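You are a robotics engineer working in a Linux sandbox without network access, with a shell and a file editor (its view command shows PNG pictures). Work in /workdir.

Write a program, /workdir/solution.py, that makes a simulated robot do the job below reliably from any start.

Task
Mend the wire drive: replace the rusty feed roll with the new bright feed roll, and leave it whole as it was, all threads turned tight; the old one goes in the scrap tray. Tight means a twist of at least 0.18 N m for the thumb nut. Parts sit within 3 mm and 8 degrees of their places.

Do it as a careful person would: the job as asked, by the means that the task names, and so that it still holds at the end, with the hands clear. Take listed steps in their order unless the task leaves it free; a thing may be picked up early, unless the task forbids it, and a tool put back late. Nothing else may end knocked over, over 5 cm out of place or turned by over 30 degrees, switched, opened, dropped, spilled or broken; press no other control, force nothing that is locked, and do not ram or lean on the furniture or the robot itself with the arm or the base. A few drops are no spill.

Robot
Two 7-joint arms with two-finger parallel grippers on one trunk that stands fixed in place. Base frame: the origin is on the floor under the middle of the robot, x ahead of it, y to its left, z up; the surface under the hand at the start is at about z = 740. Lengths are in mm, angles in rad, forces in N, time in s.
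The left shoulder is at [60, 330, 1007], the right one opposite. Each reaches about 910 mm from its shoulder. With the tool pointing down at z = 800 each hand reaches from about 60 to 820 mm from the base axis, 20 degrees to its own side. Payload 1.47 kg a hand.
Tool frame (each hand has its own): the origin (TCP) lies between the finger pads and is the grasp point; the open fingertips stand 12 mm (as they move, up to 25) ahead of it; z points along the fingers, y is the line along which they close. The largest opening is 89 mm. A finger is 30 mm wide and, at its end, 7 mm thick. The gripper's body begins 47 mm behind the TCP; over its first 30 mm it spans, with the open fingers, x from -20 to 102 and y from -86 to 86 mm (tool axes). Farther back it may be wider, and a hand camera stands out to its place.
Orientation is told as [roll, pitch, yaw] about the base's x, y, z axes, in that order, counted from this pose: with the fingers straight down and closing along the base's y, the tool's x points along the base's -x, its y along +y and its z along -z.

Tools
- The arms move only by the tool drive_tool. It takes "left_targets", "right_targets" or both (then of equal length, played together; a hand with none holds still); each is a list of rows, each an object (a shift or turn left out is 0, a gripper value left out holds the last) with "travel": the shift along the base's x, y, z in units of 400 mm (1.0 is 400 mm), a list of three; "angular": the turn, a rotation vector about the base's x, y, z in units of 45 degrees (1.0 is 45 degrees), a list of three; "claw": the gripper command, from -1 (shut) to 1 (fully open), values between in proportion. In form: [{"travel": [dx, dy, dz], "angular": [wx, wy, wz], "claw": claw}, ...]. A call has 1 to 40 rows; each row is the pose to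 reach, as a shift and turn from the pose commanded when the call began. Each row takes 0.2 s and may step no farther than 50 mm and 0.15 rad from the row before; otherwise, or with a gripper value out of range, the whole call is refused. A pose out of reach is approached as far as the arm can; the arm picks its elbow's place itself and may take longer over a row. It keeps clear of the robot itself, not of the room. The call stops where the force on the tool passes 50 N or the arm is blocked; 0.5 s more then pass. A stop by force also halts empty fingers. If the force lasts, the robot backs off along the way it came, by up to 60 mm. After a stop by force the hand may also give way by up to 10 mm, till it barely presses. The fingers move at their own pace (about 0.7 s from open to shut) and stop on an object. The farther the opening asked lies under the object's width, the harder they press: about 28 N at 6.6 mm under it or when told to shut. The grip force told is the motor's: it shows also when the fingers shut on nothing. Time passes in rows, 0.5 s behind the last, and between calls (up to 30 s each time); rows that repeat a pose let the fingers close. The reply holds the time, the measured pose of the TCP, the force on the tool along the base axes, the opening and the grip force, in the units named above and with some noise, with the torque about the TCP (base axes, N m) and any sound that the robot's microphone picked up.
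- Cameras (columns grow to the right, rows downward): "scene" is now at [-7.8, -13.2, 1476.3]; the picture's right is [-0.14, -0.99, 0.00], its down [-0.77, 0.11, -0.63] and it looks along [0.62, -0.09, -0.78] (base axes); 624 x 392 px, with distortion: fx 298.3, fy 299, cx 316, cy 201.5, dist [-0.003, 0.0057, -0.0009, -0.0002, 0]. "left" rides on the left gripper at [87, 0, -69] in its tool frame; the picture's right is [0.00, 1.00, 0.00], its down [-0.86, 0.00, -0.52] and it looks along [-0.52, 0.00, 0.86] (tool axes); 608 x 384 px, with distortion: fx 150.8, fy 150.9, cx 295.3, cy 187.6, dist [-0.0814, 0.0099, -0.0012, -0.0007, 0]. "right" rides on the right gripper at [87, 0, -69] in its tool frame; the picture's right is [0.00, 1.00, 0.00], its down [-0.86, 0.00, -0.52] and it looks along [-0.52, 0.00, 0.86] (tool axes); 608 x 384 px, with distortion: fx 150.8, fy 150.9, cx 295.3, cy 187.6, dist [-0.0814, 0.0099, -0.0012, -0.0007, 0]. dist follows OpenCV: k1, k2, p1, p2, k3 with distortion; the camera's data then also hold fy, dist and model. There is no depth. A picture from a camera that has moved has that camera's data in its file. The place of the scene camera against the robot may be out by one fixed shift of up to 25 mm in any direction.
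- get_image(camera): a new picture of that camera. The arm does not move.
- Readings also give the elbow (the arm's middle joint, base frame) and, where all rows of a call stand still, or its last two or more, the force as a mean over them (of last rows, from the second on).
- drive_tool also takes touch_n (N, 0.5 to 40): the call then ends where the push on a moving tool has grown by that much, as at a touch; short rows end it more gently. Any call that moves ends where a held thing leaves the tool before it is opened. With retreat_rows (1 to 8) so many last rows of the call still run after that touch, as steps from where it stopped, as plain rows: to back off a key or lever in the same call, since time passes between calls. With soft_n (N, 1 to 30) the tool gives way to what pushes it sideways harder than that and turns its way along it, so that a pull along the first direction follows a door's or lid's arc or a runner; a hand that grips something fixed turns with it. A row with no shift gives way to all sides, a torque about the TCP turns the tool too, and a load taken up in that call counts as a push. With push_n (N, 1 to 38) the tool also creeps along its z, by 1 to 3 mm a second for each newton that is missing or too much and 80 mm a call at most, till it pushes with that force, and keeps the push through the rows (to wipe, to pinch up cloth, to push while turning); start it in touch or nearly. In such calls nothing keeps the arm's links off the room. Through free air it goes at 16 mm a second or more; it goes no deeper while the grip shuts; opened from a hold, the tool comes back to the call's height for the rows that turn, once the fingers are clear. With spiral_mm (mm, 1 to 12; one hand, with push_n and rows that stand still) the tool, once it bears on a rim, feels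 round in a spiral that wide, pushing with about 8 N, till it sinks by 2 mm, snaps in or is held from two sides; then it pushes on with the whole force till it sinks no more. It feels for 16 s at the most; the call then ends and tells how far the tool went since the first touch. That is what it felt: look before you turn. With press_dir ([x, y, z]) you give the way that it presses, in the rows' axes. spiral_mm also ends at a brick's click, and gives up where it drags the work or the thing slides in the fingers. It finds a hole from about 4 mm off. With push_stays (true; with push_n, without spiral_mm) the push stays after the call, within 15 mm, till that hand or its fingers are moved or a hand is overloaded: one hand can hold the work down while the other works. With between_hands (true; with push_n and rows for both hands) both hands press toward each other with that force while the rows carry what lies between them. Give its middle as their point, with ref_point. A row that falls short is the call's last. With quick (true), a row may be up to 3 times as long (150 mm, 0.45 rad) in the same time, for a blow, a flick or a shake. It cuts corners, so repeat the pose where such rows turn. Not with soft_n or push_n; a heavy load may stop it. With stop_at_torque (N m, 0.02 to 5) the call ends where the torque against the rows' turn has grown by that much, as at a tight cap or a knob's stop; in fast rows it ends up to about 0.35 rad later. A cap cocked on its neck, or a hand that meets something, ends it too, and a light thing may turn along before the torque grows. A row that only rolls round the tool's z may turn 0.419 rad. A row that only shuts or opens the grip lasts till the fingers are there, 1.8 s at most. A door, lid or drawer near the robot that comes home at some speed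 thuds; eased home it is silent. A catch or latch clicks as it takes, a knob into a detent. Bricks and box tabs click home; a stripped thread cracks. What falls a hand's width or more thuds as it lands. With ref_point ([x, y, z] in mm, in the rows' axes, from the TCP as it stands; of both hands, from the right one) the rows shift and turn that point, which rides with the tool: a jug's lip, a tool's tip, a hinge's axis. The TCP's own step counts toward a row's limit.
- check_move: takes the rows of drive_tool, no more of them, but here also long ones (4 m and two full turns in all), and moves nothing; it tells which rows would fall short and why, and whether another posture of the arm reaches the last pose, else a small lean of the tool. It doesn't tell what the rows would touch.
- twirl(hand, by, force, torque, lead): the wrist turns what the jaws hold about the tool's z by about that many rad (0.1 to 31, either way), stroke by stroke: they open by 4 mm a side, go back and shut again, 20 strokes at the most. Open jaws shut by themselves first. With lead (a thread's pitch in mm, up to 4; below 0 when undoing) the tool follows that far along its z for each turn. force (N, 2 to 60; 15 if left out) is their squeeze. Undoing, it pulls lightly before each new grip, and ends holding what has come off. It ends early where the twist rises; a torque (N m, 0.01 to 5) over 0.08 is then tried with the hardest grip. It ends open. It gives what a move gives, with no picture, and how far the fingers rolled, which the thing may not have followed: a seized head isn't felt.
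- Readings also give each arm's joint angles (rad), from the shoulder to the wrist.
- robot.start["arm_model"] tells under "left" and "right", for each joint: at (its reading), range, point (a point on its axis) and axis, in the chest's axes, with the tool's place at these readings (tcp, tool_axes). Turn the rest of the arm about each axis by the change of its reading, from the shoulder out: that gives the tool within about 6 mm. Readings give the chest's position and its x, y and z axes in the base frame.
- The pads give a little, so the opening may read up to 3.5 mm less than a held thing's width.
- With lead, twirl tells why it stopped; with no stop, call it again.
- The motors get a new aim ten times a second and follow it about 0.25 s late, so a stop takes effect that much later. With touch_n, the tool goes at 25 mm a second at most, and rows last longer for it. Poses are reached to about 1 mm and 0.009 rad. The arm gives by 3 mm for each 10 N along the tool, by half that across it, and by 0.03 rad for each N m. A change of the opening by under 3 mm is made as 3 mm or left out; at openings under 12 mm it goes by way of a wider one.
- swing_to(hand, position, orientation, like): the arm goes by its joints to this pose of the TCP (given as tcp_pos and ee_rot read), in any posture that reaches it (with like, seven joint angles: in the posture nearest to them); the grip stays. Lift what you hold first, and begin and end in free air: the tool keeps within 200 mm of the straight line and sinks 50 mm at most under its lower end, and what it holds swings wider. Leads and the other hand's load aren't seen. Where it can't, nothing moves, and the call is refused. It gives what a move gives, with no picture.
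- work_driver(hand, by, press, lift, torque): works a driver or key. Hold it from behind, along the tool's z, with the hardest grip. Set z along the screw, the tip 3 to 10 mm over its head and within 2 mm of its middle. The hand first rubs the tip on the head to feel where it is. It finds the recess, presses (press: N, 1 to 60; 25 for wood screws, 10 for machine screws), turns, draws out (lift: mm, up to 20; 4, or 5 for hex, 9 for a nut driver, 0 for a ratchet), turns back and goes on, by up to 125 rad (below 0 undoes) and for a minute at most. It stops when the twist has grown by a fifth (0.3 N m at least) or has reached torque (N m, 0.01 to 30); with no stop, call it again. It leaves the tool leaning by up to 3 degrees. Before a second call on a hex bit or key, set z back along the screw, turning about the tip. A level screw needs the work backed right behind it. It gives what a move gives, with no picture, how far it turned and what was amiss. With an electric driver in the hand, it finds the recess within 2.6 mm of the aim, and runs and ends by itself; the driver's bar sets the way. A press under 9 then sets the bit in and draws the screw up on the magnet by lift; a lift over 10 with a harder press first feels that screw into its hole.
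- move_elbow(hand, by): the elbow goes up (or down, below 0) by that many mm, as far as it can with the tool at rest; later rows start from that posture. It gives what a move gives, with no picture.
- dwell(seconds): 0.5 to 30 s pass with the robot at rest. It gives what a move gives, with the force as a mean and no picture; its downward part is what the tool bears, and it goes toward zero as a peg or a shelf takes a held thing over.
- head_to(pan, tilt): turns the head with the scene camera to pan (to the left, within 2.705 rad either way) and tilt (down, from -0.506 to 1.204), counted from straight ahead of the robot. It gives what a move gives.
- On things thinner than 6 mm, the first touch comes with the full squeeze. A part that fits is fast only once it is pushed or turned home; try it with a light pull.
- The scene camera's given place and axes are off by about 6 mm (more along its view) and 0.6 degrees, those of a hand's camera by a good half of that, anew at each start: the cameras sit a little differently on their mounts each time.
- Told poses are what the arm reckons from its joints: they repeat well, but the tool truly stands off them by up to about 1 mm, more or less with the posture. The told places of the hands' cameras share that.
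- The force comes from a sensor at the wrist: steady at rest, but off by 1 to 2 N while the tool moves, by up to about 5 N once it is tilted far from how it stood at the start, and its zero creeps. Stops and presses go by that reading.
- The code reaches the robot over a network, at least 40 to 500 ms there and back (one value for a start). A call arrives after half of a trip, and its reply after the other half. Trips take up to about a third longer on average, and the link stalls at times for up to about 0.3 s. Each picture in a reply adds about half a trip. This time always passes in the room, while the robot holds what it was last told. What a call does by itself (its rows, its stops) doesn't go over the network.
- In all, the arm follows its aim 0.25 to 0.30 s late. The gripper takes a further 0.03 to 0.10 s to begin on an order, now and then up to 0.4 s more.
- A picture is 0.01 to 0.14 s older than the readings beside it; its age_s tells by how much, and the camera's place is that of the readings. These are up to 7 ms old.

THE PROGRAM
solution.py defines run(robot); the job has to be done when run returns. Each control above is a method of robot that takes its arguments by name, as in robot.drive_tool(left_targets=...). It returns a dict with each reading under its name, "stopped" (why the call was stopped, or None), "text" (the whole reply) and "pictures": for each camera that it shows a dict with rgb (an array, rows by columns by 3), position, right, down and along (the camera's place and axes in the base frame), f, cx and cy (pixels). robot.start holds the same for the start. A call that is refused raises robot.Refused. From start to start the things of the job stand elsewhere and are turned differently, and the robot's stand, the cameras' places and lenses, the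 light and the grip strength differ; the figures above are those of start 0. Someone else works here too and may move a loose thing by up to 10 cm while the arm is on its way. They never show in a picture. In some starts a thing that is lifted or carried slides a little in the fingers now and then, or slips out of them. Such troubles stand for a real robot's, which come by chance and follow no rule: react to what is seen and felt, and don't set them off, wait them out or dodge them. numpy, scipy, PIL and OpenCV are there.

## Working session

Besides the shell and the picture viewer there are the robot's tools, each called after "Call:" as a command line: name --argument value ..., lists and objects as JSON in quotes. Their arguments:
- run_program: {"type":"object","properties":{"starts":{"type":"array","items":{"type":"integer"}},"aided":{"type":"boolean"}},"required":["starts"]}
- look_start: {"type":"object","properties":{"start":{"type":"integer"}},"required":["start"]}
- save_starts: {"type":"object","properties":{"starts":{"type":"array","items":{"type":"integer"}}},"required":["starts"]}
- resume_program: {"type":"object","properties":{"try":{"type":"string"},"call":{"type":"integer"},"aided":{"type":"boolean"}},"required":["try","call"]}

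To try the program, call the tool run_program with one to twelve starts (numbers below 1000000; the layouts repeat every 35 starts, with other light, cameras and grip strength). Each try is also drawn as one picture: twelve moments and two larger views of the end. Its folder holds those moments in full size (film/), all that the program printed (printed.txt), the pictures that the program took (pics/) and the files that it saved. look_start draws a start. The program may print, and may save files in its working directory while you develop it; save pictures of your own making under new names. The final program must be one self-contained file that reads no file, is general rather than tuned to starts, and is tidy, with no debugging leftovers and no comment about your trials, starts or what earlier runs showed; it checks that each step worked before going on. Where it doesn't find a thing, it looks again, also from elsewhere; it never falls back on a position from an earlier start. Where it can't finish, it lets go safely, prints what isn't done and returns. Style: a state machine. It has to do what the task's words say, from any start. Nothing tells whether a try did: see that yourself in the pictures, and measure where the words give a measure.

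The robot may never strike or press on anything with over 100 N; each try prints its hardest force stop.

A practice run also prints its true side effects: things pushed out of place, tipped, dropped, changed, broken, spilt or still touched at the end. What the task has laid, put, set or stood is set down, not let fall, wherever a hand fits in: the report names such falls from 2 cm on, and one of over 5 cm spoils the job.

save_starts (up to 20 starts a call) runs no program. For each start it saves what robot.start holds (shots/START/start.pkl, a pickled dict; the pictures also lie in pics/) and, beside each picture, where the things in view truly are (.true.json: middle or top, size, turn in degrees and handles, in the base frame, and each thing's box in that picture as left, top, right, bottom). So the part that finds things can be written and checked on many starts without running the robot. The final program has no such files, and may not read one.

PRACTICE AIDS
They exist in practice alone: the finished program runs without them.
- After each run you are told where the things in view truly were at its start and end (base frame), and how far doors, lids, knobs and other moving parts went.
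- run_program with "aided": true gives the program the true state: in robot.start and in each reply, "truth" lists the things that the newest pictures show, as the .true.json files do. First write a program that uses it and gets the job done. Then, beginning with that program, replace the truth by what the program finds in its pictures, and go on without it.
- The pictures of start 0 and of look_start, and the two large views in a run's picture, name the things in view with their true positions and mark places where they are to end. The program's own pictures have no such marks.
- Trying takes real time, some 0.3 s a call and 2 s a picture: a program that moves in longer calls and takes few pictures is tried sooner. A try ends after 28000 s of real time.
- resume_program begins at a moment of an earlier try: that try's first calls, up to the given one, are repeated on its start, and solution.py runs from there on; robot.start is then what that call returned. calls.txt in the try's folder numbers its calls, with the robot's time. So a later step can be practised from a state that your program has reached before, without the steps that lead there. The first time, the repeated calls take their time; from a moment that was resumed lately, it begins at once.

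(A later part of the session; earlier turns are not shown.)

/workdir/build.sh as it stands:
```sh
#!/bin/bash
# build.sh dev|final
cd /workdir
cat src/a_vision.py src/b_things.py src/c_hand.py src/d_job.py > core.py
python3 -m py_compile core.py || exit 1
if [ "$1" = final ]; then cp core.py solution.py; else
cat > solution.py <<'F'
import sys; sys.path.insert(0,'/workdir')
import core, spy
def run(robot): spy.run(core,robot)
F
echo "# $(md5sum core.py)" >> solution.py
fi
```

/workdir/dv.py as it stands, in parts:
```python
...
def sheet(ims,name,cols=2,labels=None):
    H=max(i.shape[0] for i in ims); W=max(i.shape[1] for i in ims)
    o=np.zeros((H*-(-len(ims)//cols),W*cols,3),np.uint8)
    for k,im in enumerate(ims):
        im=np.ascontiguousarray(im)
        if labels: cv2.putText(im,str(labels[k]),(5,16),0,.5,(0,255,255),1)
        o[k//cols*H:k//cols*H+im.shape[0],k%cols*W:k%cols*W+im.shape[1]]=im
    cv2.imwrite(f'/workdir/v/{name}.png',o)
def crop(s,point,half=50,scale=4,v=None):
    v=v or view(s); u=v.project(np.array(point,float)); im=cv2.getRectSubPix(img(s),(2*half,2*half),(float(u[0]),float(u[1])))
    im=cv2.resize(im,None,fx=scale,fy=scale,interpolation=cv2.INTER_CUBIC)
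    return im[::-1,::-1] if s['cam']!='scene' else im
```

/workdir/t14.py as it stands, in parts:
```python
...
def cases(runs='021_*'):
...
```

```bash
cd /workdir && cat src/d_job.py
```

```text
# -------------------------------------------------------------------------------------- the job

PITCH = 1.25 / (2 * np.pi)      # of the nuts' thread, for each rad
THREAD = 38                     # rad from a nut's first turn until it is tight
TIGHT = 0.30                    # N m aimed at
TIGHT_ENOUGH = 0.22             # N m: what the task asks, and the sensor's noise
LOOK_HEIGHT = 55                # above the grasp, for the last look at a part
PORCH = -105                    # x in front of the drive where parts are raised and lowered
TRIES = 8                       # troubles put up with for each part


class State(Enum):
    LOCATE = auto()
    SURVEY = auto()
    NEXT = auto()
    UNSCREW = auto()
    TAKE_OFF = auto()
    FIND = auto()
    SEARCH = auto()
    PICK = auto()
    LAY = auto()
    SCRAP = auto()
    SEAT = auto()
    SCREW = auto()
    SNAP = auto()
    RECOVER = auto()
    FINISH = auto()
    END = auto()


class Job:
    """The state machine. Each state is the method of its name, which returns the next state."""

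    def __init__(self, robot):
        self.link = Link(robot)
        self.hands = [Hand(self.link, 'left'), Hand(self.link, 'right')]
        self.worker = self.hand = self.hands[0]     # the hand that works on the drive, and the one in use
        self.drive = self.tray = None               # their poses
        self.guard = Part('finger guard', GUARD, (GUARD_X, 0))
        self.nuts = [Part(f'{side} thumb nut', NUT, (0, y)) for side, y in zip(('left', 'right'), AXLES)]
        self.parts = [self.guard, *self.nuts]
        self.steps = []                             # (part, where it has to go) still to do
        self.bad_spots = []
        self.felt_axles = {}
        self.troubles = Counter()                   # for each part

    def run(self):
        state = State.LOCATE
        while state is not State.END:
            try:
                state = getattr(self, state.name.lower())()
            except Trouble as trouble:
                print(f'{state.name}: {trouble}')
                self.troubles[self.part] += 1
                if isinstance(trouble, Dropped):
                    part, self.hand.load = self.hand.load, None
                    part.place, part.pose = Place.LOST, np.append(self.hand.position[:2], self.hand.yaw - QUARTER)
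                state = State.RECOVER if self.tries < TRIES else State.FINISH if self.tries < TRIES + 3 else State.END
        self.report()

    # What the states share.

    @property
    def part(self):
        return self.steps[0][0] if self.steps else None

    @property
    def tries(self):
        return self.troubles[self.part]

    def home(self, part):
        """The pose of a part's place on the drive."""
        return np.append(self.drive[:2] + turned(part.home, self.drive[2]), self.drive[2])

    def obstacles(self, but=None):
        """All that stands on the table in front of the leaflet."""
        boxes = [box.at(self.drive, TABLE) for box in DRIVE_BODY] + [TRAY.at(self.tray, TABLE)]
        if self.guard.place is Place.DRIVE:
            boxes.append(GUARD.body.at(self.home(self.guard), TABLE + GUARD.seat))
        return boxes + [part.kind.body.at(part.pose, TABLE)
                        for part in self.parts if part.place is Place.TABLE and part is not but]

    def surroundings(self, but=None):
        return self.obstacles(but) + [box.at(self.drive, TABLE) for box in LEAFLET]

    def route(self, start, point, z, yaw, opening):
        """Poses that lead the hand in use over all that is in its way to a point, and to a height if one is given.

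        A load is kept low. The wrist turns at the end that is farther from the leaflet.
        """
        hand, here, there = self.hand, start[[0, 1, 3]], np.append(point[:2], yaw)
        if gap(here, there) < 15 and abs(yaw - start[3]) < 0.2:
            return [start, np.insert(there, 2, z or start[2])]
        boxes, cruise = hand_boxes(opening), TABLE + 85
        if hand.load:
            boxes += (hand.load.kind.body.at([0, 0, QUARTER], -hand.load.kind.hang),)
            cruise = TABLE + hand.load.kind.hang + 25
        on_the_way = np.clip(yaw - start[3], *np.array([-0.14, 0.14]) * (1 + gap(here, there) / 45))
        legs = [here, here, there, there]
        if here[0] < there[0]:
            legs[1] = np.append(here[:2], yaw - on_the_way)
        else:
            legs[2] = np.append(there[:2], here[2] + on_the_way)
        obstacles = self.obstacles()
        cruise = max(cruise, *(passing_height(boxes, a, b, obstacles) for a, b in zip(legs, legs[1:])))
        heights = [cruise] * 4 if hand.load else [max(cruise, start[2])] * 2 + [max(cruise, z)] * 2
        poses = [np.append(hand.within_reach(leg, height), leg[2]) for leg, height in zip(legs, heights)]
        return poses + [np.insert(there, 2, z or cruise)]

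    def travel(self, point, z, yaw, opening=None):
        hand = self.hand
        hand.follow(self.route(hand.pose, point, z, yaw, max(hand.width, opening or 0)), opening)

    def use(self, hand):
        if hand is not self.hand:
            self.withdraw()
            self.hand = hand

    def withdraw(self):
        """Take the hand in use clear of the work and park it."""
        hand = self.hand
        if not hand.parked:
            self.travel((420, 280 * hand.side), 960, hand.side * QUARTER)
            hand.park()

    def hand_for(self, point, wanted):
        """The wanted hand if it reaches the point easily, else the one that reaches it best."""
        if wanted.spare_reach(point) > 20:
            return wanted
        return max(self.hands, key=lambda hand: hand.spare_reach(point))

    def hand_for_goal(self):
        return self.hand_for(self.tray, self.worker) if self.steps[0][1] is Place.TRAY else self.worker

    def opening_for(self, part):
        """The opening for taking a part from the table: wider after each trouble with it."""
        return part.kind.opening + 10 + 3 * min(self.troubles[part], 4)

    def grasp_yaw(self, part):
        """The yaw at which the hand in use has the most room to take a part from the table."""
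        hand, kind = self.hand, part.kind
        usual = hand.side * QUARTER
        if kind.round:
            yaws = usual + np.arange(-12, 13) * np.pi / 12
        else:
            yaws = part.pose[2] + usual + np.arange(-2, 3) * np.pi
        obstacles = self.surroundings(but=part)

        def merit(yaw):
            boxes = [box.at([*part.pose[:2], yaw], TABLE + kind.hang) for box in hand_boxes(self.opening_for(part))]
            return min(clearance(boxes, obstacles), 15) - 2 * abs(yaw - usual)
        return max((yaw for yaw in yaws if hand.can_turn_to(yaw, part.pose)), key=merit)

    def free_spot(self, part, hands, yaw):
        """The free pose on the table that is nearest to the hand and that all these hands reach."""
        lane = Box(100, 110, 0, 5, 30, x=PORCH).at(self.drive, TABLE)
        obstacles, kind = self.surroundings(but=part) + self.bad_spots + [lane], part.kind
        spots = self.drive[:2] + turned(grid((-170, 0), (180, 380), 15).reshape(-1, 2), self.drive[2])
        yaws = {yaw, *(self.drive[2] + hand.side * QUARTER for hand in hands)}

        def effort(spot):
            cramp = sum(max(hand.spare_reach(spot) - 280, 0) for hand in hands)
            return gap(spot, self.hand.aim) + 4 * cramp
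        for spot in sorted(spots, key=effort):
            pose = np.append(spot, self.drive[2])
            if not all(30 < hand.spare_reach(spot) < 430 for hand in hands):
                continue
            if clearance([kind.body.at(pose, TABLE)], obstacles) < 55:
                continue
            if clearance([box.at([*spot, yaw], TABLE + kind.hang)
                          for box in hand_boxes(kind.opening) for yaw in yaws], obstacles) > 15:
                return pose
        raise Trouble(f'there is no free spot for the {part.name}')

    def bring(self, pose, z, yaw):
        """Take the held part's middle over a pose; it passes to and from the drive by its front."""
        hand, deck = self.hand, DECK.at(self.drive)
        point, poses = pose[:2] - turned([hand.load_offset, 0], yaw), [hand.pose]
        leaving, entering = deck.distance(hand.aim) < 0, deck.distance(point) < 0
        if leaving != entering:
            porch = self.drive[:2] + turned([PORCH, hand.load.home[1]], self.drive[2])
            poses = self.route(hand.pose, porch, None, hand.yaw if leaving else yaw, hand.width)
        hand.follow(poses + self.route(poses[-1], point, z, yaw, hand.width))

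    def sightings(self, view, part, centre, half):
        """Where a view shows a part of this kind on the table, other than its twin: (score, pose)."""
        kind = part.kind
        yaws = (0.0,) if kind.round else part.pose[2] + np.arange(-6, 6) * np.pi / 12
        others = self.surroundings(but=part)
        return [(score, pose) for score, pose in detect(view, kind.blobs, centre, half, TABLE, yaws, others)
                if score > 0.55 and min(box.distance(pose) for box in others) > 4]

    def over_part(self, part):
        """Lower the open hand round a part that is on the drive."""
        hand, kind, home = self.hand, part.kind, self.home(part)
        z = TABLE + kind.seat + kind.hang
        self.travel(home, TABLE + max(kind.seat + kind.body.top, 116) + 34, home[2] + hand.side * QUARTER, kind.opening)
        hand.steady(home)
        if hand.feel_to(z, 6) and hand.position[2] > z + 2:
            raise Trouble(f'the fingers met something above the {part.name}')

    def lift_off(self, part):
        kind = part.kind
        self.hand.load_offset, part.pose = 0.0, self.home(part)
        if self.hand.feel_to(TABLE + kind.seat + kind.hang + kind.entry + 6, 15):
            self.hand.feel_to(TABLE + kind.seat + kind.hang, 4)
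            self.hand.release(Place.DRIVE)
            raise Trouble(f'the {part.name} does not come off')
        return State.NEXT

    def holds(self):
        """Whether the held part resists a light pull."""
        hand = self.hand
        start, idle = hand.aim, hand.push
        hand.line(start + [0, 0, 3.5], rest=3)
        holds = idle - hand.push > 2.5 and hand.position[2] < start[2] + 2.5
        hand.line(start)
        return holds

    def regrip(self, yaw):
        """Open, turn the wrist to a yaw, and shut on the nut again."""
        hand, nut = self.hand, self.part
        hand.release(Place.DRIVE)
        if hand.lean.any():
            hand.line(hand.aim, lean=np.zeros(2))
        hand.roll_to(yaw)
        hand.grasp(nut)

    def settle_drive(self):
        """Correct the drive's pose by where its axles have been felt."""
        if len(self.felt_axles) == 2:
            left, right = (self.felt_axles[nut] for nut in self.nuts)
            self.drive = np.append((left + right) / 2, np.arctan2(right[0] - left[0], left[1] - right[1]))

    def tighten(self):
        """Turn the held nut on in small steps while its twist grows. Returns the greatest twist."""
        hand, twists = self.hand, []
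        self.regrip(np.mean(hand.wrist_limits()))
        idle = hand.reading('ft_torque')[2]
        while len(twists) < 14 and sum(twist >= TIGHT for twist in twists) < 2:
            hand.drive([row(turn=-0.08)], turn=-0.08)
            twists.append(hand.reading('ft_torque')[2] - idle)
        return max(twists)

    # The states.

    def locate(self):
        """Find the drive and the tray roughly, with the scene camera."""
        self.link.call('dwell', seconds=0.5)
        for hand in self.hands:
            hand.park()
        self.drive = self.tray = None
        for aim in (None, (0, 0.85), (-0.4, 0.85), (0.4, 0.85), (0, 1.1)):
            if aim:
                self.link.call('head_to', pan=aim[0], tilt=aim[1])
            view = View(self.link.picture('scene'))
            drives = detect(view, DRIVE_BLOBS, (600, 0), (300, 450), TABLE, np.arange(-5, 6) / 10, step=4)
            trays = detect(view, TRAY_BLOBS, (550, 0), (330, 600), TABLE, step=4)
            if drives and drives[0][0] > 0.8:
                self.drive = drives[0][1]
            if trays and trays[0][0] > 0.8:
                self.tray = trays[0][1]
            if self.drive is not None and self.tray is not None:
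                self.worker = self.hand = max(self.hands, key=lambda hand: hand.spare_reach(self.drive))
                return State.SURVEY
        raise Trouble('the drive or the scrap tray is not to be seen')

    def survey(self):
        """Look at the drive from all sides: its exact pose, which roll is rusty, where the new one lies."""
        hand, side = self.hand, self.hand.side
        stand = self.drive[:2] + [(-15, 0), (-50, 40), (-50, -40)][self.tries % 3]
        self.travel(hand.within_reach(stand, TABLE + 200), TABLE + 200, self.drive[2] + 0.2 * side, 89)
        views = [hand.look()]
        drives = detect(views[0], DRIVE_BLOBS, self.drive, (90, 90), TABLE, self.drive[2] + np.arange(-6, 7) / 25)
        if not drives or drives[0][0] < 0.8:
            raise Trouble('the hand camera does not see the drive')
        self.drive = drives[0][1]
        for quarters, x, y in ((0.1, -60, -40), (1, -8, 0), (2, -8, 0), (3, -8, 0)):
            self.travel(self.drive[:2] + turned([x, y * side], self.drive[2]), TABLE + 190,
                        self.drive[2] + quarters * side * QUARTER)
            views.append(hand.look())
        self.drive, hand.mount, quality = calibrate(views, self.drive)
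        if quality < 0.7:
            raise Trouble('the pictures of the drive do not agree')

        def rustiness(y):
            front = lifted(self.drive[:2] + turned(grid((-17, y), (1, 7), 1), self.drive[2]), TABLE + 77)
            return sum(view.channel('rust', front).mean() for view in views[:2])
        sound_y, rusty_y = sorted(AXLES, key=rustiness)
        if rustiness(rusty_y) < 0.1 + 2 * rustiness(sound_y):
            raise Trouble('neither roll looks rusty')
        bridge, spacer = Part('axle bridge', BRIDGE, (0, 0)), Part('spacer', SPACER, (0, rusty_y))
        rusty, new = Part('rusty roll', RUSTY_ROLL, (0, rusty_y)), Part('new roll', BRIGHT_ROLL, (0, rusty_y))
        cover = [self.guard, *self.nuts, bridge, spacer]
        self.parts = [*cover, rusty, new]
        seen = [entry for view in views for entry in self.sightings(view, new, (540, self.drive[1]), (280, 480))]
        new.place, new.pose = Place.LOST, self.drive - [150, 0, 0]
        if seen:
            new.place, new.pose = Place.TABLE, max(seen, key=lambda entry: entry[0])[1]
        self.steps = ([(part, Place.TABLE) for part in cover] + [(rusty, Place.TRAY)]
                      + [(part, Place.DRIVE) for part in [new, *reversed(cover)]])
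        return State.NEXT

    def next(self):
        """Decide what the first open step needs now."""
        part, goal = self.steps[0]
        if part.place is goal:
            print(f'{part.name}: to the {goal.name.lower()}, done')
            self.steps.pop(0)
            return State.NEXT if self.steps else State.FINISH
        if self.hand.twisted and not self.hand.load:
            self.withdraw()
        if part.place is Place.LOST:
            return State.SEARCH
        if part.place is Place.DRIVE:
            self.use(self.worker)
            return State.UNSCREW if part.kind is NUT else State.TAKE_OFF
        if part.place is Place.TABLE:
            return State.FIND
        if goal is Place.TABLE or self.hand is not self.hand_for_goal():
            return State.LAY
        return State.SCRAP if goal is Place.TRAY else State.SEAT

    def take_off(self):
        self.over_part(self.part)
        self.hand.grasp(self.part)
        return self.lift_off(self.part)

    def unscrew(self):
        """Centre on a nut by two grips at right angles, turn it until it is free, and lift it off."""
        hand, nut = self.hand, self.part
        self.over_part(nut)
        hand.grasp(nut)
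        first, across = hand.position[:2], turned([0, 1], hand.yaw)
        self.regrip(hand.yaw + hand.side * QUARTER)
        axle = hand.position[:2] + across * np.dot(first - hand.position[:2], across)
        self.felt_axles[nut] = axle
        self.settle_drive()
        hand.line(np.append(axle, hand.aim[2]))
        for _ in range(14):
            low, high = hand.wrist_limits()
            self.regrip(low)
            rise = (high - low) * PITCH
            rows = turning_rows(high - low, rise)
            hand.drive(rows + rows[-1:] * 2, (0, 0, rise), high - low)
            if not self.holds():
                return self.lift_off(nut)
        hand.release(Place.DRIVE)
        raise Trouble(f'the {nut.name} does not come loose')

    def find(self):
        """Look at a part on the table from close above, following it if it has been moved."""
        part = self.part
        for _ in range(5):
            self.use(self.hand_for(part.pose, self.hand_for_goal()))
            hand, yaw = self.hand, self.grasp_yaw(part)
            self.travel(part.pose, TABLE + part.kind.hang + LOOK_HEIGHT, yaw, self.opening_for(part))
            view = hand.look()
            seen = self.sightings(view, part, part.pose, (130, 130))
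            if not seen:
                break
            nearest = min(seen, key=lambda entry: gap(entry[1], part.pose) - 100 * entry[0])[1]
            pose, quality = measure(view, part.kind, nearest, TABLE)
            moved = gap(pose, part.pose) > 12 or (not part.kind.round and abs(pose[2] - part.pose[2]) > 0.12)
            if gap(pose, part.pose) > 1.5 or (not part.kind.round and abs(pose[2] - part.pose[2]) > 0.03):
                part.pose = pose
            if not moved:
                if quality < 0.5:
                    break
                return State.PICK if self.steps[0][1] is not Place.TABLE else State.NEXT
        part.place = Place.LOST
        raise Trouble(f'the {part.name} is not where it was')

    def search(self):
        part = self.part
        for x, y in ((0, 0), (-120, 0), (-40, 180), (-40, -180), (-220, 180), (-220, -180), (0, 380), (0, -380)):
            stand = part.pose[:2] + (x, y)
            self.use(self.hand_for(stand, self.hand))
            hand = self.hand
            stand = hand.within_reach(np.minimum(stand, [self.drive[0], np.inf]), TABLE + 190)
            self.travel(stand, stand[2], 0.2 * hand.side, 89)
            seen = self.sightings(hand.look(), part, stand, (260, 300))
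            if seen:
                part.place, part.pose = Place.TABLE, seen[0][1]
                return State.FIND
        self.troubles[part] = TRIES
        raise Trouble(f'the {self.part.name} is not to be found')

    def pick(self):
        hand, part = self.hand, self.part
        kind, z = part.kind, TABLE + part.kind.hang
        yaw = hand.yaw if kind.round else hand.yaw + wrapped(part.pose[2] + QUARTER - hand.yaw, np.pi)
        self.travel(part.pose, TABLE + kind.body.top + 32, yaw)
        if hand.feel_to(z, 5) and hand.position[2] > z + 2:
            raise Trouble(f'the fingers met something above the {part.name}')
        hand.grasp(part)
        hand.load_offset = turned(part.pose[:2] - hand.position[:2], -yaw)[0]
        return State.NEXT

    def lay(self):
        """Set the held part down on the table, within the reach of the hand that takes it next."""
        hand, part = self.hand, self.part
        yaw = self.drive[2] + hand.side * QUARTER
        if part.kind.round:
            yaw = np.clip(yaw, hand.yaw - 0.6, hand.yaw + 0.6)
        pose = self.free_spot(part, {hand, self.hand_for_goal()}, yaw)
        z = TABLE + part.kind.hang
        self.bring(pose, z + 25, yaw)
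        if not hand.feel_to(z - 8, 3) or hand.position[2] > z + 8:
            self.bad_spots.append(disc(30, 0, 15).at(pose, TABLE))
            raise Trouble(f'the {part.name} did not meet the table where it should')
        part.pose = np.append(hand.position[:2] + turned([hand.load_offset, 0], yaw), pose[2])
        hand.release(Place.TABLE)
        return State.NEXT

    def scrap(self):
        """Set the held roll down in the middle of the tray."""
        hand = self.hand
        yaw, z = hand.side * QUARTER, TABLE + TRAY_FLOOR + self.part.kind.hang
        for _ in range(4):
            self.bring(self.tray, TABLE + 160, yaw)
            view = hand.look()
            trays = detect(view, TRAY_BLOBS, self.tray, (150, 150), TABLE, np.arange(-3, 3) * np.pi / 6, step=3)
            if not trays or trays[0][0] < 0.7:
                break
            pose = fit([view], lambda pose: [[('red', TRAY.at(pose, TABLE))]], trays[0][1],
                       np.array([10, 10, 0.3]), (8, 4, 2))[0]
            moved, self.tray = gap(pose, self.tray), pose
            if self.hand_for_goal() is not hand:
                return State.NEXT
            if moved < 20:
                self.bring(self.tray, z + 35, yaw + wrapped(self.tray[2], QUARTER))
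                if not hand.feel_to(z - 8, 3) or hand.position[2] > z + 10:
                    raise Trouble('the roll did not meet the floor of the tray')
                hand.release(Place.TRAY)
                return State.NEXT
        raise Trouble('the scrap tray is not where it was')

    def seat(self):
        """Lower the held part onto its axle or pins, feeling round where it bears on them."""
        hand, part = self.hand, self.part
        kind, home = part.kind, self.home(part)
        z = TABLE + kind.seat + kind.hang
        self.bring(home, z + kind.entry + 10, home[2] + hand.side * QUARTER)
        if kind is NUT:
            z += 7.5
        hand.steady(home[:2] - turned([hand.load_offset, 0], hand.yaw))
        for _ in range(3):
            hand.feel_to(z - 6, 4)
            if hand.position[2] < z + 2.2:
                break
            hand.press(7, spiral_mm=5)
        if hand.position[2] > z + 2.2:
            raise Trouble(f'the {part.name} does not go into place')
        if kind is NUT:
            return State.SCREW
        if kind is GUARD:
            return State.SNAP
        hand.release(Place.DRIVE)
        return State.NEXT

    def screw(self):
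        """Start the seated nut on its thread, run it down and tighten it."""
        hand, nut = self.hand, self.part
        for _ in range(3):
            low, high = hand.wrist_limits()
            total = hand.yaw - low
            hand.press(4, turning_rows(-total), -total)
            if self.holds():
                break
            hand.drive(turning_rows(high - low), turn=high - low, stop_at_torque=0.1)
        else:
            raise Trouble(f'the {nut.name} does not take its thread')
        hand.line(np.append(self.felt_axles[nut], hand.aim[2]))
        twist = 0
        while twist < TIGHT_ENOUGH and total < 2 * THREAD:
            low, high = hand.wrist_limits()
            self.regrip(high)
            sink = (low - high) * PITCH
            stopped = hand.drive(turning_rows(low - high, sink), (0, 0, sink), low - high, stop_at_torque=0.15)
            total += high - hand.yaw
            if stopped:
                twist = self.tighten()
        hand.release(Place.DRIVE)
        print(f'{nut.name}: turned by {total:.0f} rad, with {twist:.2f} N m at the end')
        if twist < TIGHT_ENOUGH or total < 0.8 * THREAD:
            self.steps.insert(0, (nut, Place.TABLE))
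            raise Trouble(f'the {nut.name} is not tight on the bridge')
        return State.NEXT

    def snap(self):
        """Press the seated guard until it snaps onto its pins."""
        hand = self.hand
        for force in (32, 35, 38):
            if 'snap' in hand.press(force, [row()] * 12) or self.holds():
                hand.release(Place.DRIVE)
                return State.NEXT
        raise Trouble('the guard does not snap home')

    def recover(self):
        """Get the hand free after a trouble, to try the step again."""
        hand = self.hand
        if not self.steps:
            return State.LOCATE
        if hand.feel_to(np.clip(TABLE + 185, hand.aim[2], hand.aim[2] + 60), 20) and hand.load:
            hand.release(Place.DRIVE)
            if self.steps[0][1] is Place.DRIVE:
                self.steps.insert(0, (self.part, Place.TABLE))
            return State.RECOVER
        return State.LAY if hand.load else State.NEXT

    def finish(self):
        if self.drive is not None:
            self.withdraw()
        return State.END

    def report(self):
        if len(self.parts) < 4:
            print('Not done: the drive was not found, and nothing was touched.')
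        for part, goal in self.steps:
            print(f'Not done: {part.name} to the {goal.name.lower()}.')


def run(robot):
    Job(robot).run()
```

```bash
cd /workdir && cat spy.py && cat t20.py && cat t14.py && cat drop.py && cat dv.py && cat ed.py tr.sh
```

```text
"""development wrapper: logs every call, keeps readings and truth of each picture"""
import pickle, numpy as np, time, traceback, cv2
STD=('clock','left_','right_','chest ','head pan')
np.set_printoptions(precision=2,suppress=True,linewidth=200)
class Spy:
    def __init__(s,robot):
        s.r=robot; s.start=robot.start; s.Refused=robot.Refused; s.n=0; s.shots=[]; s.last=robot.start; s.log=open('log.txt','w'); s.job=None; s.state=''; s.hook=None
    def say(s,*a): print(*a,file=s.log,flush=True)
    def __getattr__(s,name):
        def f(**k):
            if s.hook: k=s.hook(name,k) or k
            try: r=getattr(s.r,name)(**k)
            except s.Refused as e:
                s.say('REFUSED',name,e); raise
            s.n+=1
            if name=='get_image':
                h=k['camera']; H=[x for x in s.job.hands if x.name==h]
                s.truth=r.get('truth')
                s.shots.append(dict(n=s.n,cam=h,state=s.state,pic={a:b for a,b in r['pictures'][h].items() if a!='rgb'},png=cv2.imencode('.png',r['pictures'][h]['rgb'])[1],truth=r.get('truth'),read={a:b for a,b in s.last.items() if a not in('pictures','truth')},
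                    mount=H[0].mount if H else None,offs=list(H[0].camera_offsets) if H else None,drive=s.job.drive,tray=s.job.tray,part=s.job.steps[0][0].name if s.job.steps else None))
                s.say(s.n,'PIC',h,len(s.shots)-1)
                if r.get('truth') and s.job.steps:
                    key=s.job.part.name.split()[-1]
                    s.say('     T',[(o['name'][:6],o.get('centre'),o['yaw'],o.get('tilt')) for o in r['truth'] if key in o['name']])
                return r
            if 'left_tcp_pos' in r: s.last=r
            h=k.get('hand') or ('left' if 'left_targets' in k else 'right'); rows=k.get(h+'_targets')
            what=name
            if rows:
                e=rows[-1]; what='%2dr d%s a%.2f%s'%(len(rows),np.round(np.array(e['travel'])*400,1),e['angular'][2]*np.pi/4,' c%.0f'%((e['claw']+1)*44.4) if 'claw' in e else '')
                what+=''.join(' %s=%s'%(a,b) for a,b in k.items() if 'targets' not in a)
            ex=[l for l in r['text'].split('\n') if not l.startswith(STD) and 'joints allow' not in l]
            ex=' | '.join(ex).replace('the force on the tool changed by as much as was asked; the commanded pose now lies on the row\'s line, as far along as the tool got','TOUCH')
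            if 'left_tcp_pos' in r: s.say(s.n,h[0].upper(),'t%.0f'%r['clock'],what,'->',r[h+'_tcp_pos'],r[h+'_ee_rot'],'F',r[h+'_wrist_force'],'Tz',r[h+'_ft_torque'][2],'w',r[h+'_width'],'j7 %.1f'%r[h+'_joint angles'][6],ex[:400])
            return r
        return f
def make(core,robot):
    spy=Spy(robot); job=core.Job(spy); spy.job=job
    core.print=lambda *a: spy.say('>>',*a)
    def wrap(name):
        fn=getattr(job,name)
        def g():
            spy.state=name
            if name!='next': spy.say('##',name.upper(),job.steps[0][0].name if job.steps else '')
            try: out=fn()
            except core.Trouble as e:
                spy.say('!! TROUBLE',e); print('!!',spy.n,name,e); raise
            if name=='survey': spy.say('   drive',job.drive,'mount',job.hand.mount[:3],job.hand.mount[3:]*57.3,'new',job.parts[-1].pose,'rusty',job.parts[-1].home)
            if name=='find': spy.say('   pose',job.part.pose)
            if name=='pick': spy.say('   offset %.2f'%job.hand.load_offset)
            if name=='unscrew': spy.say('   felt',list(job.felt_axles.values()),'drive',job.drive)
            return out
        setattr(job,name,g)
    for st in core.State:
        if st.name!='END': wrap(st.name.lower())
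    return spy,job
def run(core,robot,prepare=None):
    spy,job=make(core,robot)
    if prepare: prepare(spy,job)
    try: job.run(); print('left:',len(job.steps))
    except Exception:
        spy.say(traceback.format_exc()); raise
    finally: pickle.dump(spy.shots,open('shots.pkl','wb'))
from t14 import *
import time,sys
from multiprocessing import Pool
K={'guard':GUARD,'nut':NUT,'bridge':BRIDGE,'spacer':SPACER,'rusty':RUSTY_ROLL,'bright':BRIGHT_ROLL}
def kind_of(name): return [v for k,v in K.items() if k in name][0]
def screens(c):
    s=c['shots'][0]; d=s['drive']; out=[b.at(d,TABLE) for b in DRIVE_BODY+LEAFLET]+[b.at(s['tray'],TABLE) for b in TRAY_BODY]
    seen={}
    for s in c['shots']+[c['first']]:
        for o in s['truth']:
            if 'centre' in o and any(k in o['name'] for k in K) and o['centre']!=c['t']['centre']: seen[tuple(o['centre'])]=o
    for o in seen.values():
        b=kind_of(o['name']).body
        if 'guard' in o['name']: continue
        out.append(replace(b,top=o['foot_top_z'][1]-o['foot_top_z'][0]).at([*o['centre'][:2],np.radians(o['yaw']+90)],o['foot_top_z'][0]))
    return out
def one(k):
    c=C[k]; t=c['t']; kind=kind_of(t['name']); vs=[view(s) for s in c['shots']]; scr=screens(c); d=c['shots'][0]['drive']; out=[]; t0=time.time()
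    for rest in kind.rests:
        f=detect(vs,rest.blobs,np.array(t['centre'][:2]),(90,90),TABLE+np.arange(0,121,6),np.arange(rest.yaws)*np.pi/12,scr,4 if kind is GUARD else 2)
        T=[e for e in f if gap(e[1],t['centre'])<12 and abs(e[2]-t['foot_top_z'][0])<14]; F=[e for e in f if not any(e is x for x in T)]
        out.append(('%.2f e%.0f dz%.0f'%(T[0][0],gap(T[0][1],t['centre']),T[0][2]-t['foot_top_z'][0])+(' y%.0f'%np.degrees(wrapped(T[0][1][2]-np.radians(t['yaw']+90),np.pi)) if rest.yaws>1 else '') if T else '-')+(' F%.2f%s'%(F[0][0],(np.append(F[0][1][:2]-d[:2],F[0][2]-740)).astype(int).tolist()) if F else ''))
    return '%d %s z%d t%d: '%(k,t['name'].split()[-1] if 'roll' not in t['name'] else 'rusty',t['foot_top_z'][0]-740,t['tilt'])+' | '.join(out).replace(', ',',')+' %.0fs'%(time.time()-t0)
C=cases(sys.argv[2] if len(sys.argv)>2 else '021_*')
if __name__=='__main__':
    cv2.setNumThreads(1)
    with Pool(4) as p:
        for l in p.map(one,[k for k,c in enumerate(C) if any(w in c['t']['name'] for w in sys.argv[1].split(','))]): print(l)
from dv import *
import sys
def cases(runs='021_*'):
    out=[]
    for r in sorted(glob.glob('runs/'+runs)):
        sh=load(r.split('/')[1]); cur=None
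        for i,s in enumerate(sh):
            if 'target' in s:
                if cur is None or cur['t']['centre']!=s['target']['centre']: cur=dict(run=r[-2:],t=s['target'],shots=[],first=sh[i-1]); out.append(cur)
                cur['shots'].append(s)
    return out
if __name__=='__main__':
    C=cases(); ims=[];lab=[]
    for k,c in enumerate(C):
        t=c['t']; d=np.array(t['centre'])-[*c['shots'][0]['drive'][:2],740]
        if 'guard' not in t['name'] and (d[2]>60 or (20<t['tilt'])):
            ims.append(crop(c['shots'][1],t['centre'],33,3)); lab.append('%d %d %d'%(k,d[2],t['tilt']))
    sheet(ims,'a',7,lab); print(len(C),len(ims))
"""experiment: drop each part on its way off the drive, then take pictures of where it went"""
import sys; sys.path.insert(0,'/workdir')
import core, spy, numpy as np
from core import *
def run(robot):
    rng=np.random.default_rng(int(abs(robot.start['left_tcp_pos'][0]*1000+robot.start['right_tcp_pos'][1]*77))%100000+SEED)
    def prepare(sp,job):
        def lay():
            hand,part=job.hand,job.part; kind=part.kind; home=job.home(part)
            zc=max(hand.aim[2],931 if kind is GUARD else 900)
            hand.go(np.append(hand.aim[:2],zc))
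            x=-rng.uniform(0,105) if kind is not GUARD else -rng.uniform(25,130); moving=rng.random()<0.7
            if rng.random()<0.3 and kind is not GUARD: x=-rng.uniform(3,30)
            hand.load=None; op=kind.width+8
            if moving:   # drop while moving toward or away from the axle
                sgn=rng.choice([-1,1]); x0=min(x-sgn*25,30) 
                hand.go(hand.aim+[x0,0,0]); rows=[row((sgn*15*k,0,0),0,op) for k in (1,2,3)]; hand.drive(rows,(sgn*45,0,0))
            else:
                hand.go(hand.aim+[x,0,0]); hand.grip(op)
            job.link.call('dwell',seconds=2)
            part.place=Place.TRAY
            job.travel(hand.within_reach(job.drive[:2]+[-40,0],935),935,0.2*hand.side,89); hand.look()
            key={'finger guard':'guard','axle bridge':'bridge','spacer':'spacer','rusty roll':'rusty'}.get(part.name,'nut')
            known=[np.array(k) for k in job.known]+[np.append(job.home(n)[:2],853) for n in job.nuts if n.place is Place.DRIVE]+[np.append(job.drive[:2]+[0,33],830)]
            T=[o for o in sp.truth if key in o['name'] and all(np.linalg.norm(o['centre']-k)>4 for k in known)]
            if not T:
                print(key,'%.0f'%x,'unseen'); job.steps.pop(0); return State.NEXT
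            o=T[0]; c=np.array(o['centre']); job.known.append(c)
            print(key,'%.0f%s'%(x,'m' if moving else ''),(c-[*job.drive[:2],740]).round().astype(int).tolist(),o['tilt'],end='; ')
            sp.state='drop'
            z=max(c[2]+90,905 if c[0]-job.drive[0]>-150 else 0, 930 if kind is GUARD else 0)
            if gap(c,hand.shoulder)<760 and c[0]<job.drive[0]+60:
                for q in (1,2,3,4):
                    job.travel(hand.within_reach(np.minimum(c[:2],[job.drive[0],9999]),z),z,hand.side*(q*QUARTER-0.9),89); hand.look(); sp.shots[-1]['target']=o
            job.steps.pop(0)
            if c[2]>790 and kind in(GUARD,BRIDGE) or (gap(c,home)<6 and c[2]>800 and kind is not NUT) or (gap(c,home)<6 and c[2]>800) or kind is RUSTY_ROLL: job.steps.clear(); return State.END
            if c[2]<790: part.place,part.pose=Place.TABLE,np.append(c[:2],np.radians(o['yaw']+90))
            return State.NEXT
        job.known=[]; job.lay=lay; job.scrap=lay
    spy.run(core,robot,prepare)
"""offline views from a run's shots"""
import pickle,glob,numpy as np,cv2,importlib,sys
sys.path.insert(0,'/workdir')
import core
from core import *
np.set_printoptions(precision=2,suppress=True,linewidth=200)
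def load(run):
    sh=pickle.load(open(glob.glob(f'/workdir/runs/{run}/shots.pkl')[0],'rb'))
    for s in sh: s['run']=run
    return sh
def view(s,mount=None):
    pic=dict(s['pic']); pic['rgb']=cv2.imdecode(s['png'],1)
    if s['cam']=='scene': return View(pic)
    class L: readings=s['read']
    h=Hand(L,s['cam']); h.mount=s['mount'] if mount is None else mount
    h.camera_offsets=list(s['offs'])+[pic['position']-(h.position+h.rotation@[87,0,-69])]
    return View(pic,h)
def img(s): return cv2.imdecode(s['png'],1)[...,::-1].copy()
def sheet(ims,name,cols=2,labels=None):
    H=max(i.shape[0] for i in ims); W=max(i.shape[1] for i in ims)
    o=np.zeros((H*-(-len(ims)//cols),W*cols,3),np.uint8)
    for k,im in enumerate(ims):
        im=np.ascontiguousarray(im)
        if labels: cv2.putText(im,str(labels[k]),(5,16),0,.5,(0,255,255),1)
        o[k//cols*H:k//cols*H+im.shape[0],k%cols*W:k%cols*W+im.shape[1]]=im
    cv2.imwrite(f'/workdir/v/{name}.png',o)
def crop(s,point,half=50,scale=4,v=None):
    v=v or view(s); u=v.project(np.array(point,float)); im=cv2.getRectSubPix(img(s),(2*half,2*half),(float(u[0]),float(u[1])))
    im=cv2.resize(im,None,fx=scale,fy=scale,interpolation=cv2.INTER_CUBIC)
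    return im[::-1,::-1] if s['cam']!='scene' else im
class Ed:
    def __init__(s,p): s.p='/workdir/src/'+p; s.s=open(s.p).read()
    def rep(s,a,b):
        assert s.s.count(a)==1,(s.s.count(a),a); s.s=s.s.replace(a,b); return s
    def between(s,a,b,new):
        i=s.s.index(a); j=s.s.index(b,i+1); s.s=s.s[:i]+new+s.s[j:]; return s
    def save(s): open(s.p,'w').write(s.s)
#!/bin/bash
# tr.sh run  pattern before after
grep -n -m${5:-1} -B${3:-8} -A${4:-12} -- "$2" runs/$1/log.txt | cut -d- -f2- | sed 's/\[0\. 0\. 0\.\]/0/; s/  */ /g' | cut -c1-${W:-210}
```

```bash
cd /workdir && ls runs | tr '\n' ' ' && cat t10.py && cat t17.py && ls runs/021_* | head -40
```

```text
003_start0 004_start0 005_start0 006_start0 007_start0 008_start0 009_start0 010_start0 011_start0 012_start0 013_start12 014_start1 014_start10 014_start14 014_start19 014_start24 014_start25 014_start3 014_start33 015_start0 015_start12 015_start14 015_start3 016_start3 017_start3 018_start1 018_start10 018_start12 018_start14 018_start24 018_start3 019_start36 019_start39 019_start41 019_start44 019_start45 019_start47 019_start49 019_start52 019_start55 019_start59 019_start63 019_start66 020_start10 020_start12 020_start14 020_start3 020_start35 020_start37 020_start38 020_start40 020_start42 020_start43 020_start46 020_start48 021_start70 021_start71 021_start72 021_start73 021_start74 021_start75 021_start76 021_start77 021_start78 021_start79 021_start80 021_start81 from dv import *
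for r in sorted(glob.glob('runs/019_*')):
    sh=load(r.split('/')[1])
    R=np.array([o['centre'] for s in sh for o in s['truth'] if 'bright' in o['name'] and o['centre'][2]<760][-1])
    d=sh[-1]['drive']; tr=sh[-1]['tray']; m={s['cam']:s['mount'] for s in sh}
    scr=[b.at(d,TABLE) for b in DRIVE_BODY+LEAFLET]+[TRAY.at(tr,TABLE),GUARD.body.at(d+[-8,0,0],840)]
    out=[]
    for s in sh[1:]:
        v=view(s,m[s['cam']])
        f=detect(v,BRIGHT_ROLL.blobs,(540,d[1]),(280,450),TABLE,screens=scr)
        t=[x for x in f if gap(x[1],R)<12]; n=[x for x in f if gap(x[1],R)>=12]
        e=''
        if t and s['state']=='low':
            p,q=measure(v,BRIGHT_ROLL,t[0][1],TABLE); e='(%.1f q%.1f)'%(gap(p,R),q)
        out.append('%s[%s%s%s]'%(s['state'][:2],'%.1f'%t[0][0] if t else '-',e,''.join('|%.1f'%x[0] for x in n[:2])))
    s=sh[1]; v=view(s); f=detect(v,DRIVE_BLOBS,s['drive'],(90,90),TABLE,s['drive'][2]+np.arange(-6,7)/25)
    s=[s for s in sh if s['state']=='tray'][0]; v=view(s); g=detect(v,TRAY_BLOBS,tr,(150,150),TABLE,np.arange(-3,3)*np.pi/6,step=3)
    p,q=fit([view(s,m[s['cam']])],lambda x:[[('red',TRAY.at(x,TABLE))]],g[0][1],np.array([10,10,.3]),(8,4,2))
    g0=detect(view(sh[0]),TRAY_BLOBS,(550,0),(330,600),TABLE,step=4)
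    print(r[-2:],' '.join(out),'\n    drive %.1f'%f[0][0],f[0][1]-d,'tray %.1f'%g[0][0],g[0][1]-d-[-30,-260,0],p-d-[-30,-260,0],'%.1f'%q,[round(x[0],1) for x in g0[:2]])
# measure(): single close views, all kinds
from dv import *
import pickle,os,sys
KIN={'finger guard':(GUARD,'guard'),'left thumb nut':(NUT,'nut'),'right thumb nut':(NUT,'nut'),'axle bridge':(BRIDGE,'bridge'),'spacer':(SPACER,'spacer'),'rusty roll':(RUSTY_ROLL,'rusty'),'new roll':(BRIGHT_ROLL,'bright')}
def closeups():
    out=[]
    for r in sorted(glob.glob('runs/018_*')+glob.glob('runs/02[02-9]_*')+glob.glob('runs/019_*')):
        if not os.path.exists(r+'/shots.pkl'): continue
        last=None
        for s in load(r.split('/')[1]):
            if s['state'] not in('find','low') or not s['truth']: continue
            kind,key=KIN[s['part']] if s['state']=='find' else KIN['new roll']; p=s['read'][s['cam']+'_tcp_pos']
            T=[o for o in s['truth'] if key in o['name'] and o.get('tilt') in(0,180) and gap(o['centre'],p)<12 and o['foot_top_z'][0]<742]
            if T and (key,T[0]['centre'])!=last: out.append((s,kind,key,T[0])); last=(key,T[0]['centre'])
    return out
if __name__=='__main__':
    res={}
    for s,kind,key,o in closeups():
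        v=view(s); c=np.array([*o['centre'][:2],np.radians(o['yaw']+90)])
        p,q=measure(v,kind,c+[1.5,-1.5,0.03],TABLE)
        res.setdefault(key,[]).append((gap(p,c) if s['mount'].any() else np.nan,q))
    for k,r in res.items():
        r=np.array(r); print(k,len(r),'err',np.sort(r[~np.isnan(r[:,0]),0])[-4:],'q',np.sort(r[:,1])[:5])
runs/021_start70:
calls.txt
film
film.png
log.txt
pics
printed.txt
shots.pkl
solution.py

runs/021_start71:
calls.txt
film
film.png
log.txt
pics
printed.txt
shots.pkl
solution.py

runs/021_start72:
calls.txt
film
film.png
log.txt
pics
printed.txt
shots.pkl
solution.py

runs/021_start73:
calls.txt
film
film.png
log.txt
pics
printed.txt
shots.pkl
solution.py
```

```bash
cd /workdir && ./build.sh dev && time python3 t20.py bridge,spacer,rusty
```

```text
3 bridge z60 t90: 0.64 e0 dz6 y-9 5s
7 bridge z0 t16: 0.90 e0 dz6 y1 5s
8 spacer z9 t0: 1.22 e2 dz-3 | 0.54 e6 dz-3 y-45 6s
9 rusty z60 t0: 1.13 e2 dz0 | 0.77 e10 dz-6 y-45 6s
13 spacer z30 t180: 0.98 e0 dz0 F0.52[0,27,90] | 0.63 e0 dz0 y-32 F0.52[17,-88,72] 6s
14 rusty z-5 t90: - F0.52[-166,67,24] | 0.72 e2 dz11 y3 6s
18 bridge z0 t0: 0.98 e2 dz0 y-8 5s
19 spacer z-4 t90: 0.67 e6 dz4 | 0.86 e0 dz4 y-3 6s
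23 bridge z-1 t165: 1.01 e2 dz7 y-1 5s
24 spacer z60 t0: 1.42 e0 dz0 F0.58[4,27,90] | 0.59 e4 dz0 y75 F0.58[4,31,90] 6s
25 rusty z0 t0: 1.09 e0 dz0 | 0.75 e6 dz0 y77 6s
29 bridge z60 t180: 1.01 e2 dz0 y-5 4s
36 bridge z0 t180: 0.87 e3 dz0 y6 5s
37 spacer z0 t180: 1.24 e0 dz0 F0.39[-2,27,90] | 0.65 e4 dz0 y-90 F0.45[-4,33,90] 6s
38 rusty z9 t0: 1.20 e0 dz-3 | 0.87 e8 dz-9 y-66 6s
42 bridge z0 t145: 0.64 e0 dz6 y-1 5s
43 spacer z0 t0: 1.24 e0 dz0 F0.38[21,-86,72] | 0.58 e4 dz0 y71 F0.62[17,-92,72] 6s
44 rusty z-2 t160: 0.86 e3 dz8 | 0.83 e6 dz2 y58 7s
48 bridge z25 t5: 1.01 e3 dz5 y7 5s
49 spacer z30 t0: 0.90 e2 dz0 | 0.68 e4 dz-6 y16 6s
50 rusty z1 t90: - | - F0.33[-47,-28,18] 7s
54 spacer z60 t0: 1.32 e3 dz0 F0.60[0,27,90] | 0.58 e4 dz0 y46 F0.57[3,31,90] 6s
55 rusty z0 t180: - | - 7s
59 bridge z0 t28: 0.95 e0 dz6 y6 4s
60 spacer z7 t40: 0.89 e4 dz-1 | 0.59 e2 dz5 y7 4s
61 rusty z-1 t18: 1.23 e2 dz7 | 0.80 e6 dz7 y-20 3s
real	0m40.035s
user	1m13.048s
sys	0m0.276s
```

```bash
cd /workdir && for r in runs/021_*; do echo -n "${r: -2}: "; tr '\n' ' ' < $r/printed.txt | cut -c1-420; echo; done; for r in runs/014_* runs/018_* runs/020_*; do grep -H -B2 "has left the fingers" $r/log.txt | grep -v ">>" | cut -c1-230; done
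```

```text
70: guard -104m [-87, 1, 25] 0; nut -9 [-44, 43, 20] 54; nut -12m [-65, 0, 44] 90; bridge -51m [-31, 5, 72] 90; left: 0 

71: guard -51m [-78, -1, 25] 0; nut -89m [-73, 33, 37] 0; nut -3m [35, -23, 67] 180; bridge -16 [-134, -14, 8] 16; spacer -11 [-141, -32, 15] 0; rusty -21m [-43, -33, 67] 0; left: 0 

72: guard -101m [-84, 1, 25] 0; nut -46m [-266, 113, 7] 0; nut -35m [-50, -32, 37] 35; bridge -13m [119, -2, 13] 104; spacer -70 [-69, -60, 36] 180; rusty -13m [-167, 70, 18] 90; left: 0 

73: guard -120m [-174, -19, 23] 47; nut -56m [-163, 13, 7] 0; nut -10m [45, -22, 67] 180; bridge -58m [-128, 25, 4] 0; spacer -4 [-100, -83, 9] 90; !! 206 take_off the rusty roll has left the fingers !! 208 search the right arm was stopped: stopped in row 2 (right hand): the force on the tool passed its limit at 50 N (the readings are from after the stop); the commanded pose is now the measured one !! 211 search the righ

74: guard -96 [-130, 0, 23] 47; nut -94 [-94, 33, 7] 0; nut -17m [-88, -20, 7] 0; bridge -36m [-58, -9, 10] 165; spacer -11m [30, -48, 66] 0; rusty -36m [-103, -57, 7] 0; left: 0 

75: guard -50 [-110, 4, 23] 47; nut -62m [-38, 34, 67] 0; nut -78 [-78, -33, 7] 0; bridge -22m [39, 22, 64] 180; left: 0 

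76: guard -39m [-96, 5, 25] 180; nut -100 [-99, 34, 31] 0; nut -23m [0, -33, 120] 0; left: 0 

77: guard -60 [-145, 6, 25] 180; nut -25 [-97, 42, 7] 0; nut -23 [-70, 43, 13] 90; bridge -28 [-97, -8, 4] 180; spacer -53 [-78, -33, 6] 180; rusty -56 [-110, -34, 16] 0; left: 0 

78: guard -103 [-111, 1, 25] 0; nut -18m [-39, 35, 67] 0; nut -29m [-151, -8, 7] 180; bridge -76m [-84, 1, 11] 145; spacer -7 [-65, -84, 6] 0; rusty -43m [-84, -70, 13] 160; left: 0 

79: guard -116 [-122, 4, 25] 0; nut -7 [-82, 3, 14] 88; nut -83 [-75, -48, 7] 180; bridge -4 [-89, -3, 32] 5; spacer -105m [-137, -32, 36] 0; rusty -92 [-38, -36, 24] 90; left: 0 

80: guard -50m [-108, -1, 23] 47; nut -27m [-186, 17, 7] 0; nut -87m [-78, -50, 7] 0; bridge -12m [145, -91, 13] 59; spacer -17m [-42, -35, 66] 0; rusty -23m [-105, -4, 7] 180; left: 0 

81: !! 14 survey the pictures of the drive do not agree guard -128m [-75, -3, 25] 180; nut -63 [-62, 34, 31] 0; nut -27m [-194, -38, 7] 0; bridge -80m [-124, 3, 10] 28; spacer -55m [-116, -32, 18] 40; rusty -16m [-131, -11, 12] 18; left: 0 

runs/018_start1/log.txt-480 L t984  2r d[29.2  0.5  0. ] a0.00 -> [543.2, 99.1, 823.3] [0.0, 0.002, 1.578] F [-0.5, 0.4, -1.0] Tz 0.0 w 16.0 j7 -1.0 
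runs/018_start1/log.txt-481 L t986  4r d[  0.  -0. 100.] a0.00 -> [542.8, 99.6, 923.3] [0.0, 0.002, 1.578] F [-0.3, 0.6, 0.1] Tz 0.0 w 0.0 j7 -1.0 heard: thud | stopped in row 4 (left hand): the held thing left the tool; the comma
runs/018_start1/log.txt:!! TROUBLE the finger guard has left the fingers
runs/018_start14/log.txt-24 R t35  2r d[ 0.  0. 12.] a0.00 -> [659.5, -49.4, 931.3] [0.0, -0.004, -1.573] F [0.0, -0.2, -0.7] Tz 0.0 w 16.0 j7 -1.2 
runs/018_start14/log.txt-25 R t36  5r d[-117.    -0.2    0. ] a0.00 -> [542.7, -49.4, 931.4] [0.002, -0.004, -1.573] F [0.3, -0.1, 0.2] Tz 0.0 w 0.0 j7 -1.1 heard: thud | stopped in row 5 (right hand): the held thing left the tool
runs/018_start14/log.txt:!! TROUBLE the finger guard has left the fingers
runs/020_start14/log.txt-272 R t456  3r d[ 0.  0. 71.] a0.00 -> [543.6, -82.5, 902.1] [0.003, 0.0, -1.569] F [0.3, 0.2, 0.0] Tz 0.01 w 26.9 j7 -1.0 
runs/020_start14/log.txt-273 R t458  6r d[125.    0.1   0. ] a0.00 -> [638.2, -82.6, 902.1] [0.002, 0.002, -1.569] F [0.4, 0.2, 0.3] Tz 0.0 w 0.0 j7 -1.0 heard: thud | stopped in row 4 (right hand): the held thing left the tool; t
runs/020_start14/log.txt:!! TROUBLE the right thumb nut has left the fingers
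runs/020_start35/log.txt-159 L t304  2r d[  0.   0. -37.] a0.00 -> [387.8, 124.2, 794.3] [0.0, 0.003, -1.14] F [0.0, -0.2, 0.0] Tz 0.0 w 26.4 j7 2.0 
runs/020_start35/log.txt-160 L t306  9r d[  0.   0. -33.] a0.00 touch_n=3 -> [387.8, 124.0, 779.4] [-0.002, 0.003, -1.14] F [-0.4, 0.7, 2.0] Tz 0.0 w 0.0 j7 2.0 stopped in row 6 (left hand): TOUCH
runs/020_start35/log.txt:!! TROUBLE the right thumb nut has left the fingers
runs/020_start42/log.txt-154 L t318  2r d[ 0. -0. 11.] a0.00 -> [667.3, 17.5, 902.2] [0.0, 0.0, -0.632] F [0.2, 0.1, -0.5] Tz -0.01 w 26.9 j7 2.7 
runs/020_start42/log.txt-155 L t320  6r d[-125.    0.    0.] a0.00 -> [543.2, 17.7, 902.3] [0.001, -0.003, -0.632] F [0.0, 0.1, -0.3] Tz 0.0 w 0.0 j7 2.7 heard: thud | stopped in row 6 (left hand): the held thing left the tool; th
runs/020_start42/log.txt:!! TROUBLE the right thumb nut has left the fingers
runs/020_start46/log.txt-402 L t828  4r d[  0.   0. 108.] a0.00 -> [492.8, 50.2, 931.6] [0.002, 0.002, 1.576] F [-0.4, -0.1, -0.4] Tz 0.01 w 16.0 j7 -0.9 
runs/020_start46/log.txt-403 L t830  5r d[117.    0.4   0. ] a0.00 -> [610.0, 50.5, 931.1] [0.003, 0.002, 1.574] F [-0.5, 0.0, 0.1] Tz 0.0 w 0.0 j7 -1.0 heard: thud | stopped in row 5 (left hand): the held thing left the tool; the
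runs/020_start46/log.txt:!! TROUBLE the finger guard has left the fingersgrep: runs/014_start1/log.txt: No such file or directory
grep: runs/014_start10/log.txt: No such file or directory
grep: runs/014_start14/log.txt: No such file or directory
grep: runs/014_start19/log.txt: No such file or directory
grep: runs/014_start24/log.txt: No such file or directory
grep: runs/014_start25/log.txt: No such file or directory
grep: runs/014_start3/log.txt: No such file or directory
grep: runs/014_start33/log.txt: No such file or directory
```

```bash
cd /workdir && cat > t21.py <<'E'
from t14 import *
C=cases(); ims=[];lab=[]
for k,c in enumerate(C):
    t=c['t']
    if 'guard' in t['name'] and c['run'] in('71','74','77'):
        for j in (0,1,3):
            ims.append(crop(c['shots'][j],t['centre'],85,2)); lab.append('%d t%d'%(k,t['tilt']))
sheet(ims,'a',3,lab)
E
python3 t21.py; ./tr.sh 021_start73 "has left the fingers" 3 5
```

```text
204 R t336 14r d[ 0. 0. -53.] a0.00 touch_n=6 -> [667.9, -82.1, 837.1] [-0.002, 0.0, -1.571] F [0.2, -0.5, 0.7] Tz 0.02 w 48.8 j7 -1.1 
205 R t338 1r d0 a0.00 c0 -> [667.9, -82.1, 837.2] [-0.002, 0.0, -1.571] F [0.1, -0.5, 0.8] Tz 0.01 w 36.8 j7 -1.1 
206 R t339 13r d[ 0. 0. 52.] a0.00 touch_n=15 -> [668.3, -81.6, 857.8] [0.0, 0.002, -1.571] F [-0.1, -0.7, 0.5] Tz -0.02 w 10.0 j7 -1.1 stopped in row 6 (right hand): the held thing left the tool; the commanded
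243:!! TROUBLE the rusty roll has left the fingers
>> TAKE_OFF: the rusty roll has left the fingers
## RECOVER rusty roll
207 R t341 15r d[ 0. 0. 60.] a0.00 touch_n=20 -> [668.3, -81.6, 857.8] [-0.002, 0.0, -1.571] F [-0.4, -0.7, 0.6] Tz 0.01 w 9.6 j7 -1.1 stopped in row 5 (right hand): TOUCH
## SEARCH rusty roll
208 R t342 2r d[ 0. 0. 41.2] a-0.00 -> [668.1, -81.7, 860.4] [0.01, -0.002, -1.569] F [3.1, 0.0, -3.1] Tz -0.01 w 7.6 j7 -1.1 stops so far: 1, the hardest at 50 N | stopped in row 2 (right hand): the force on t
```

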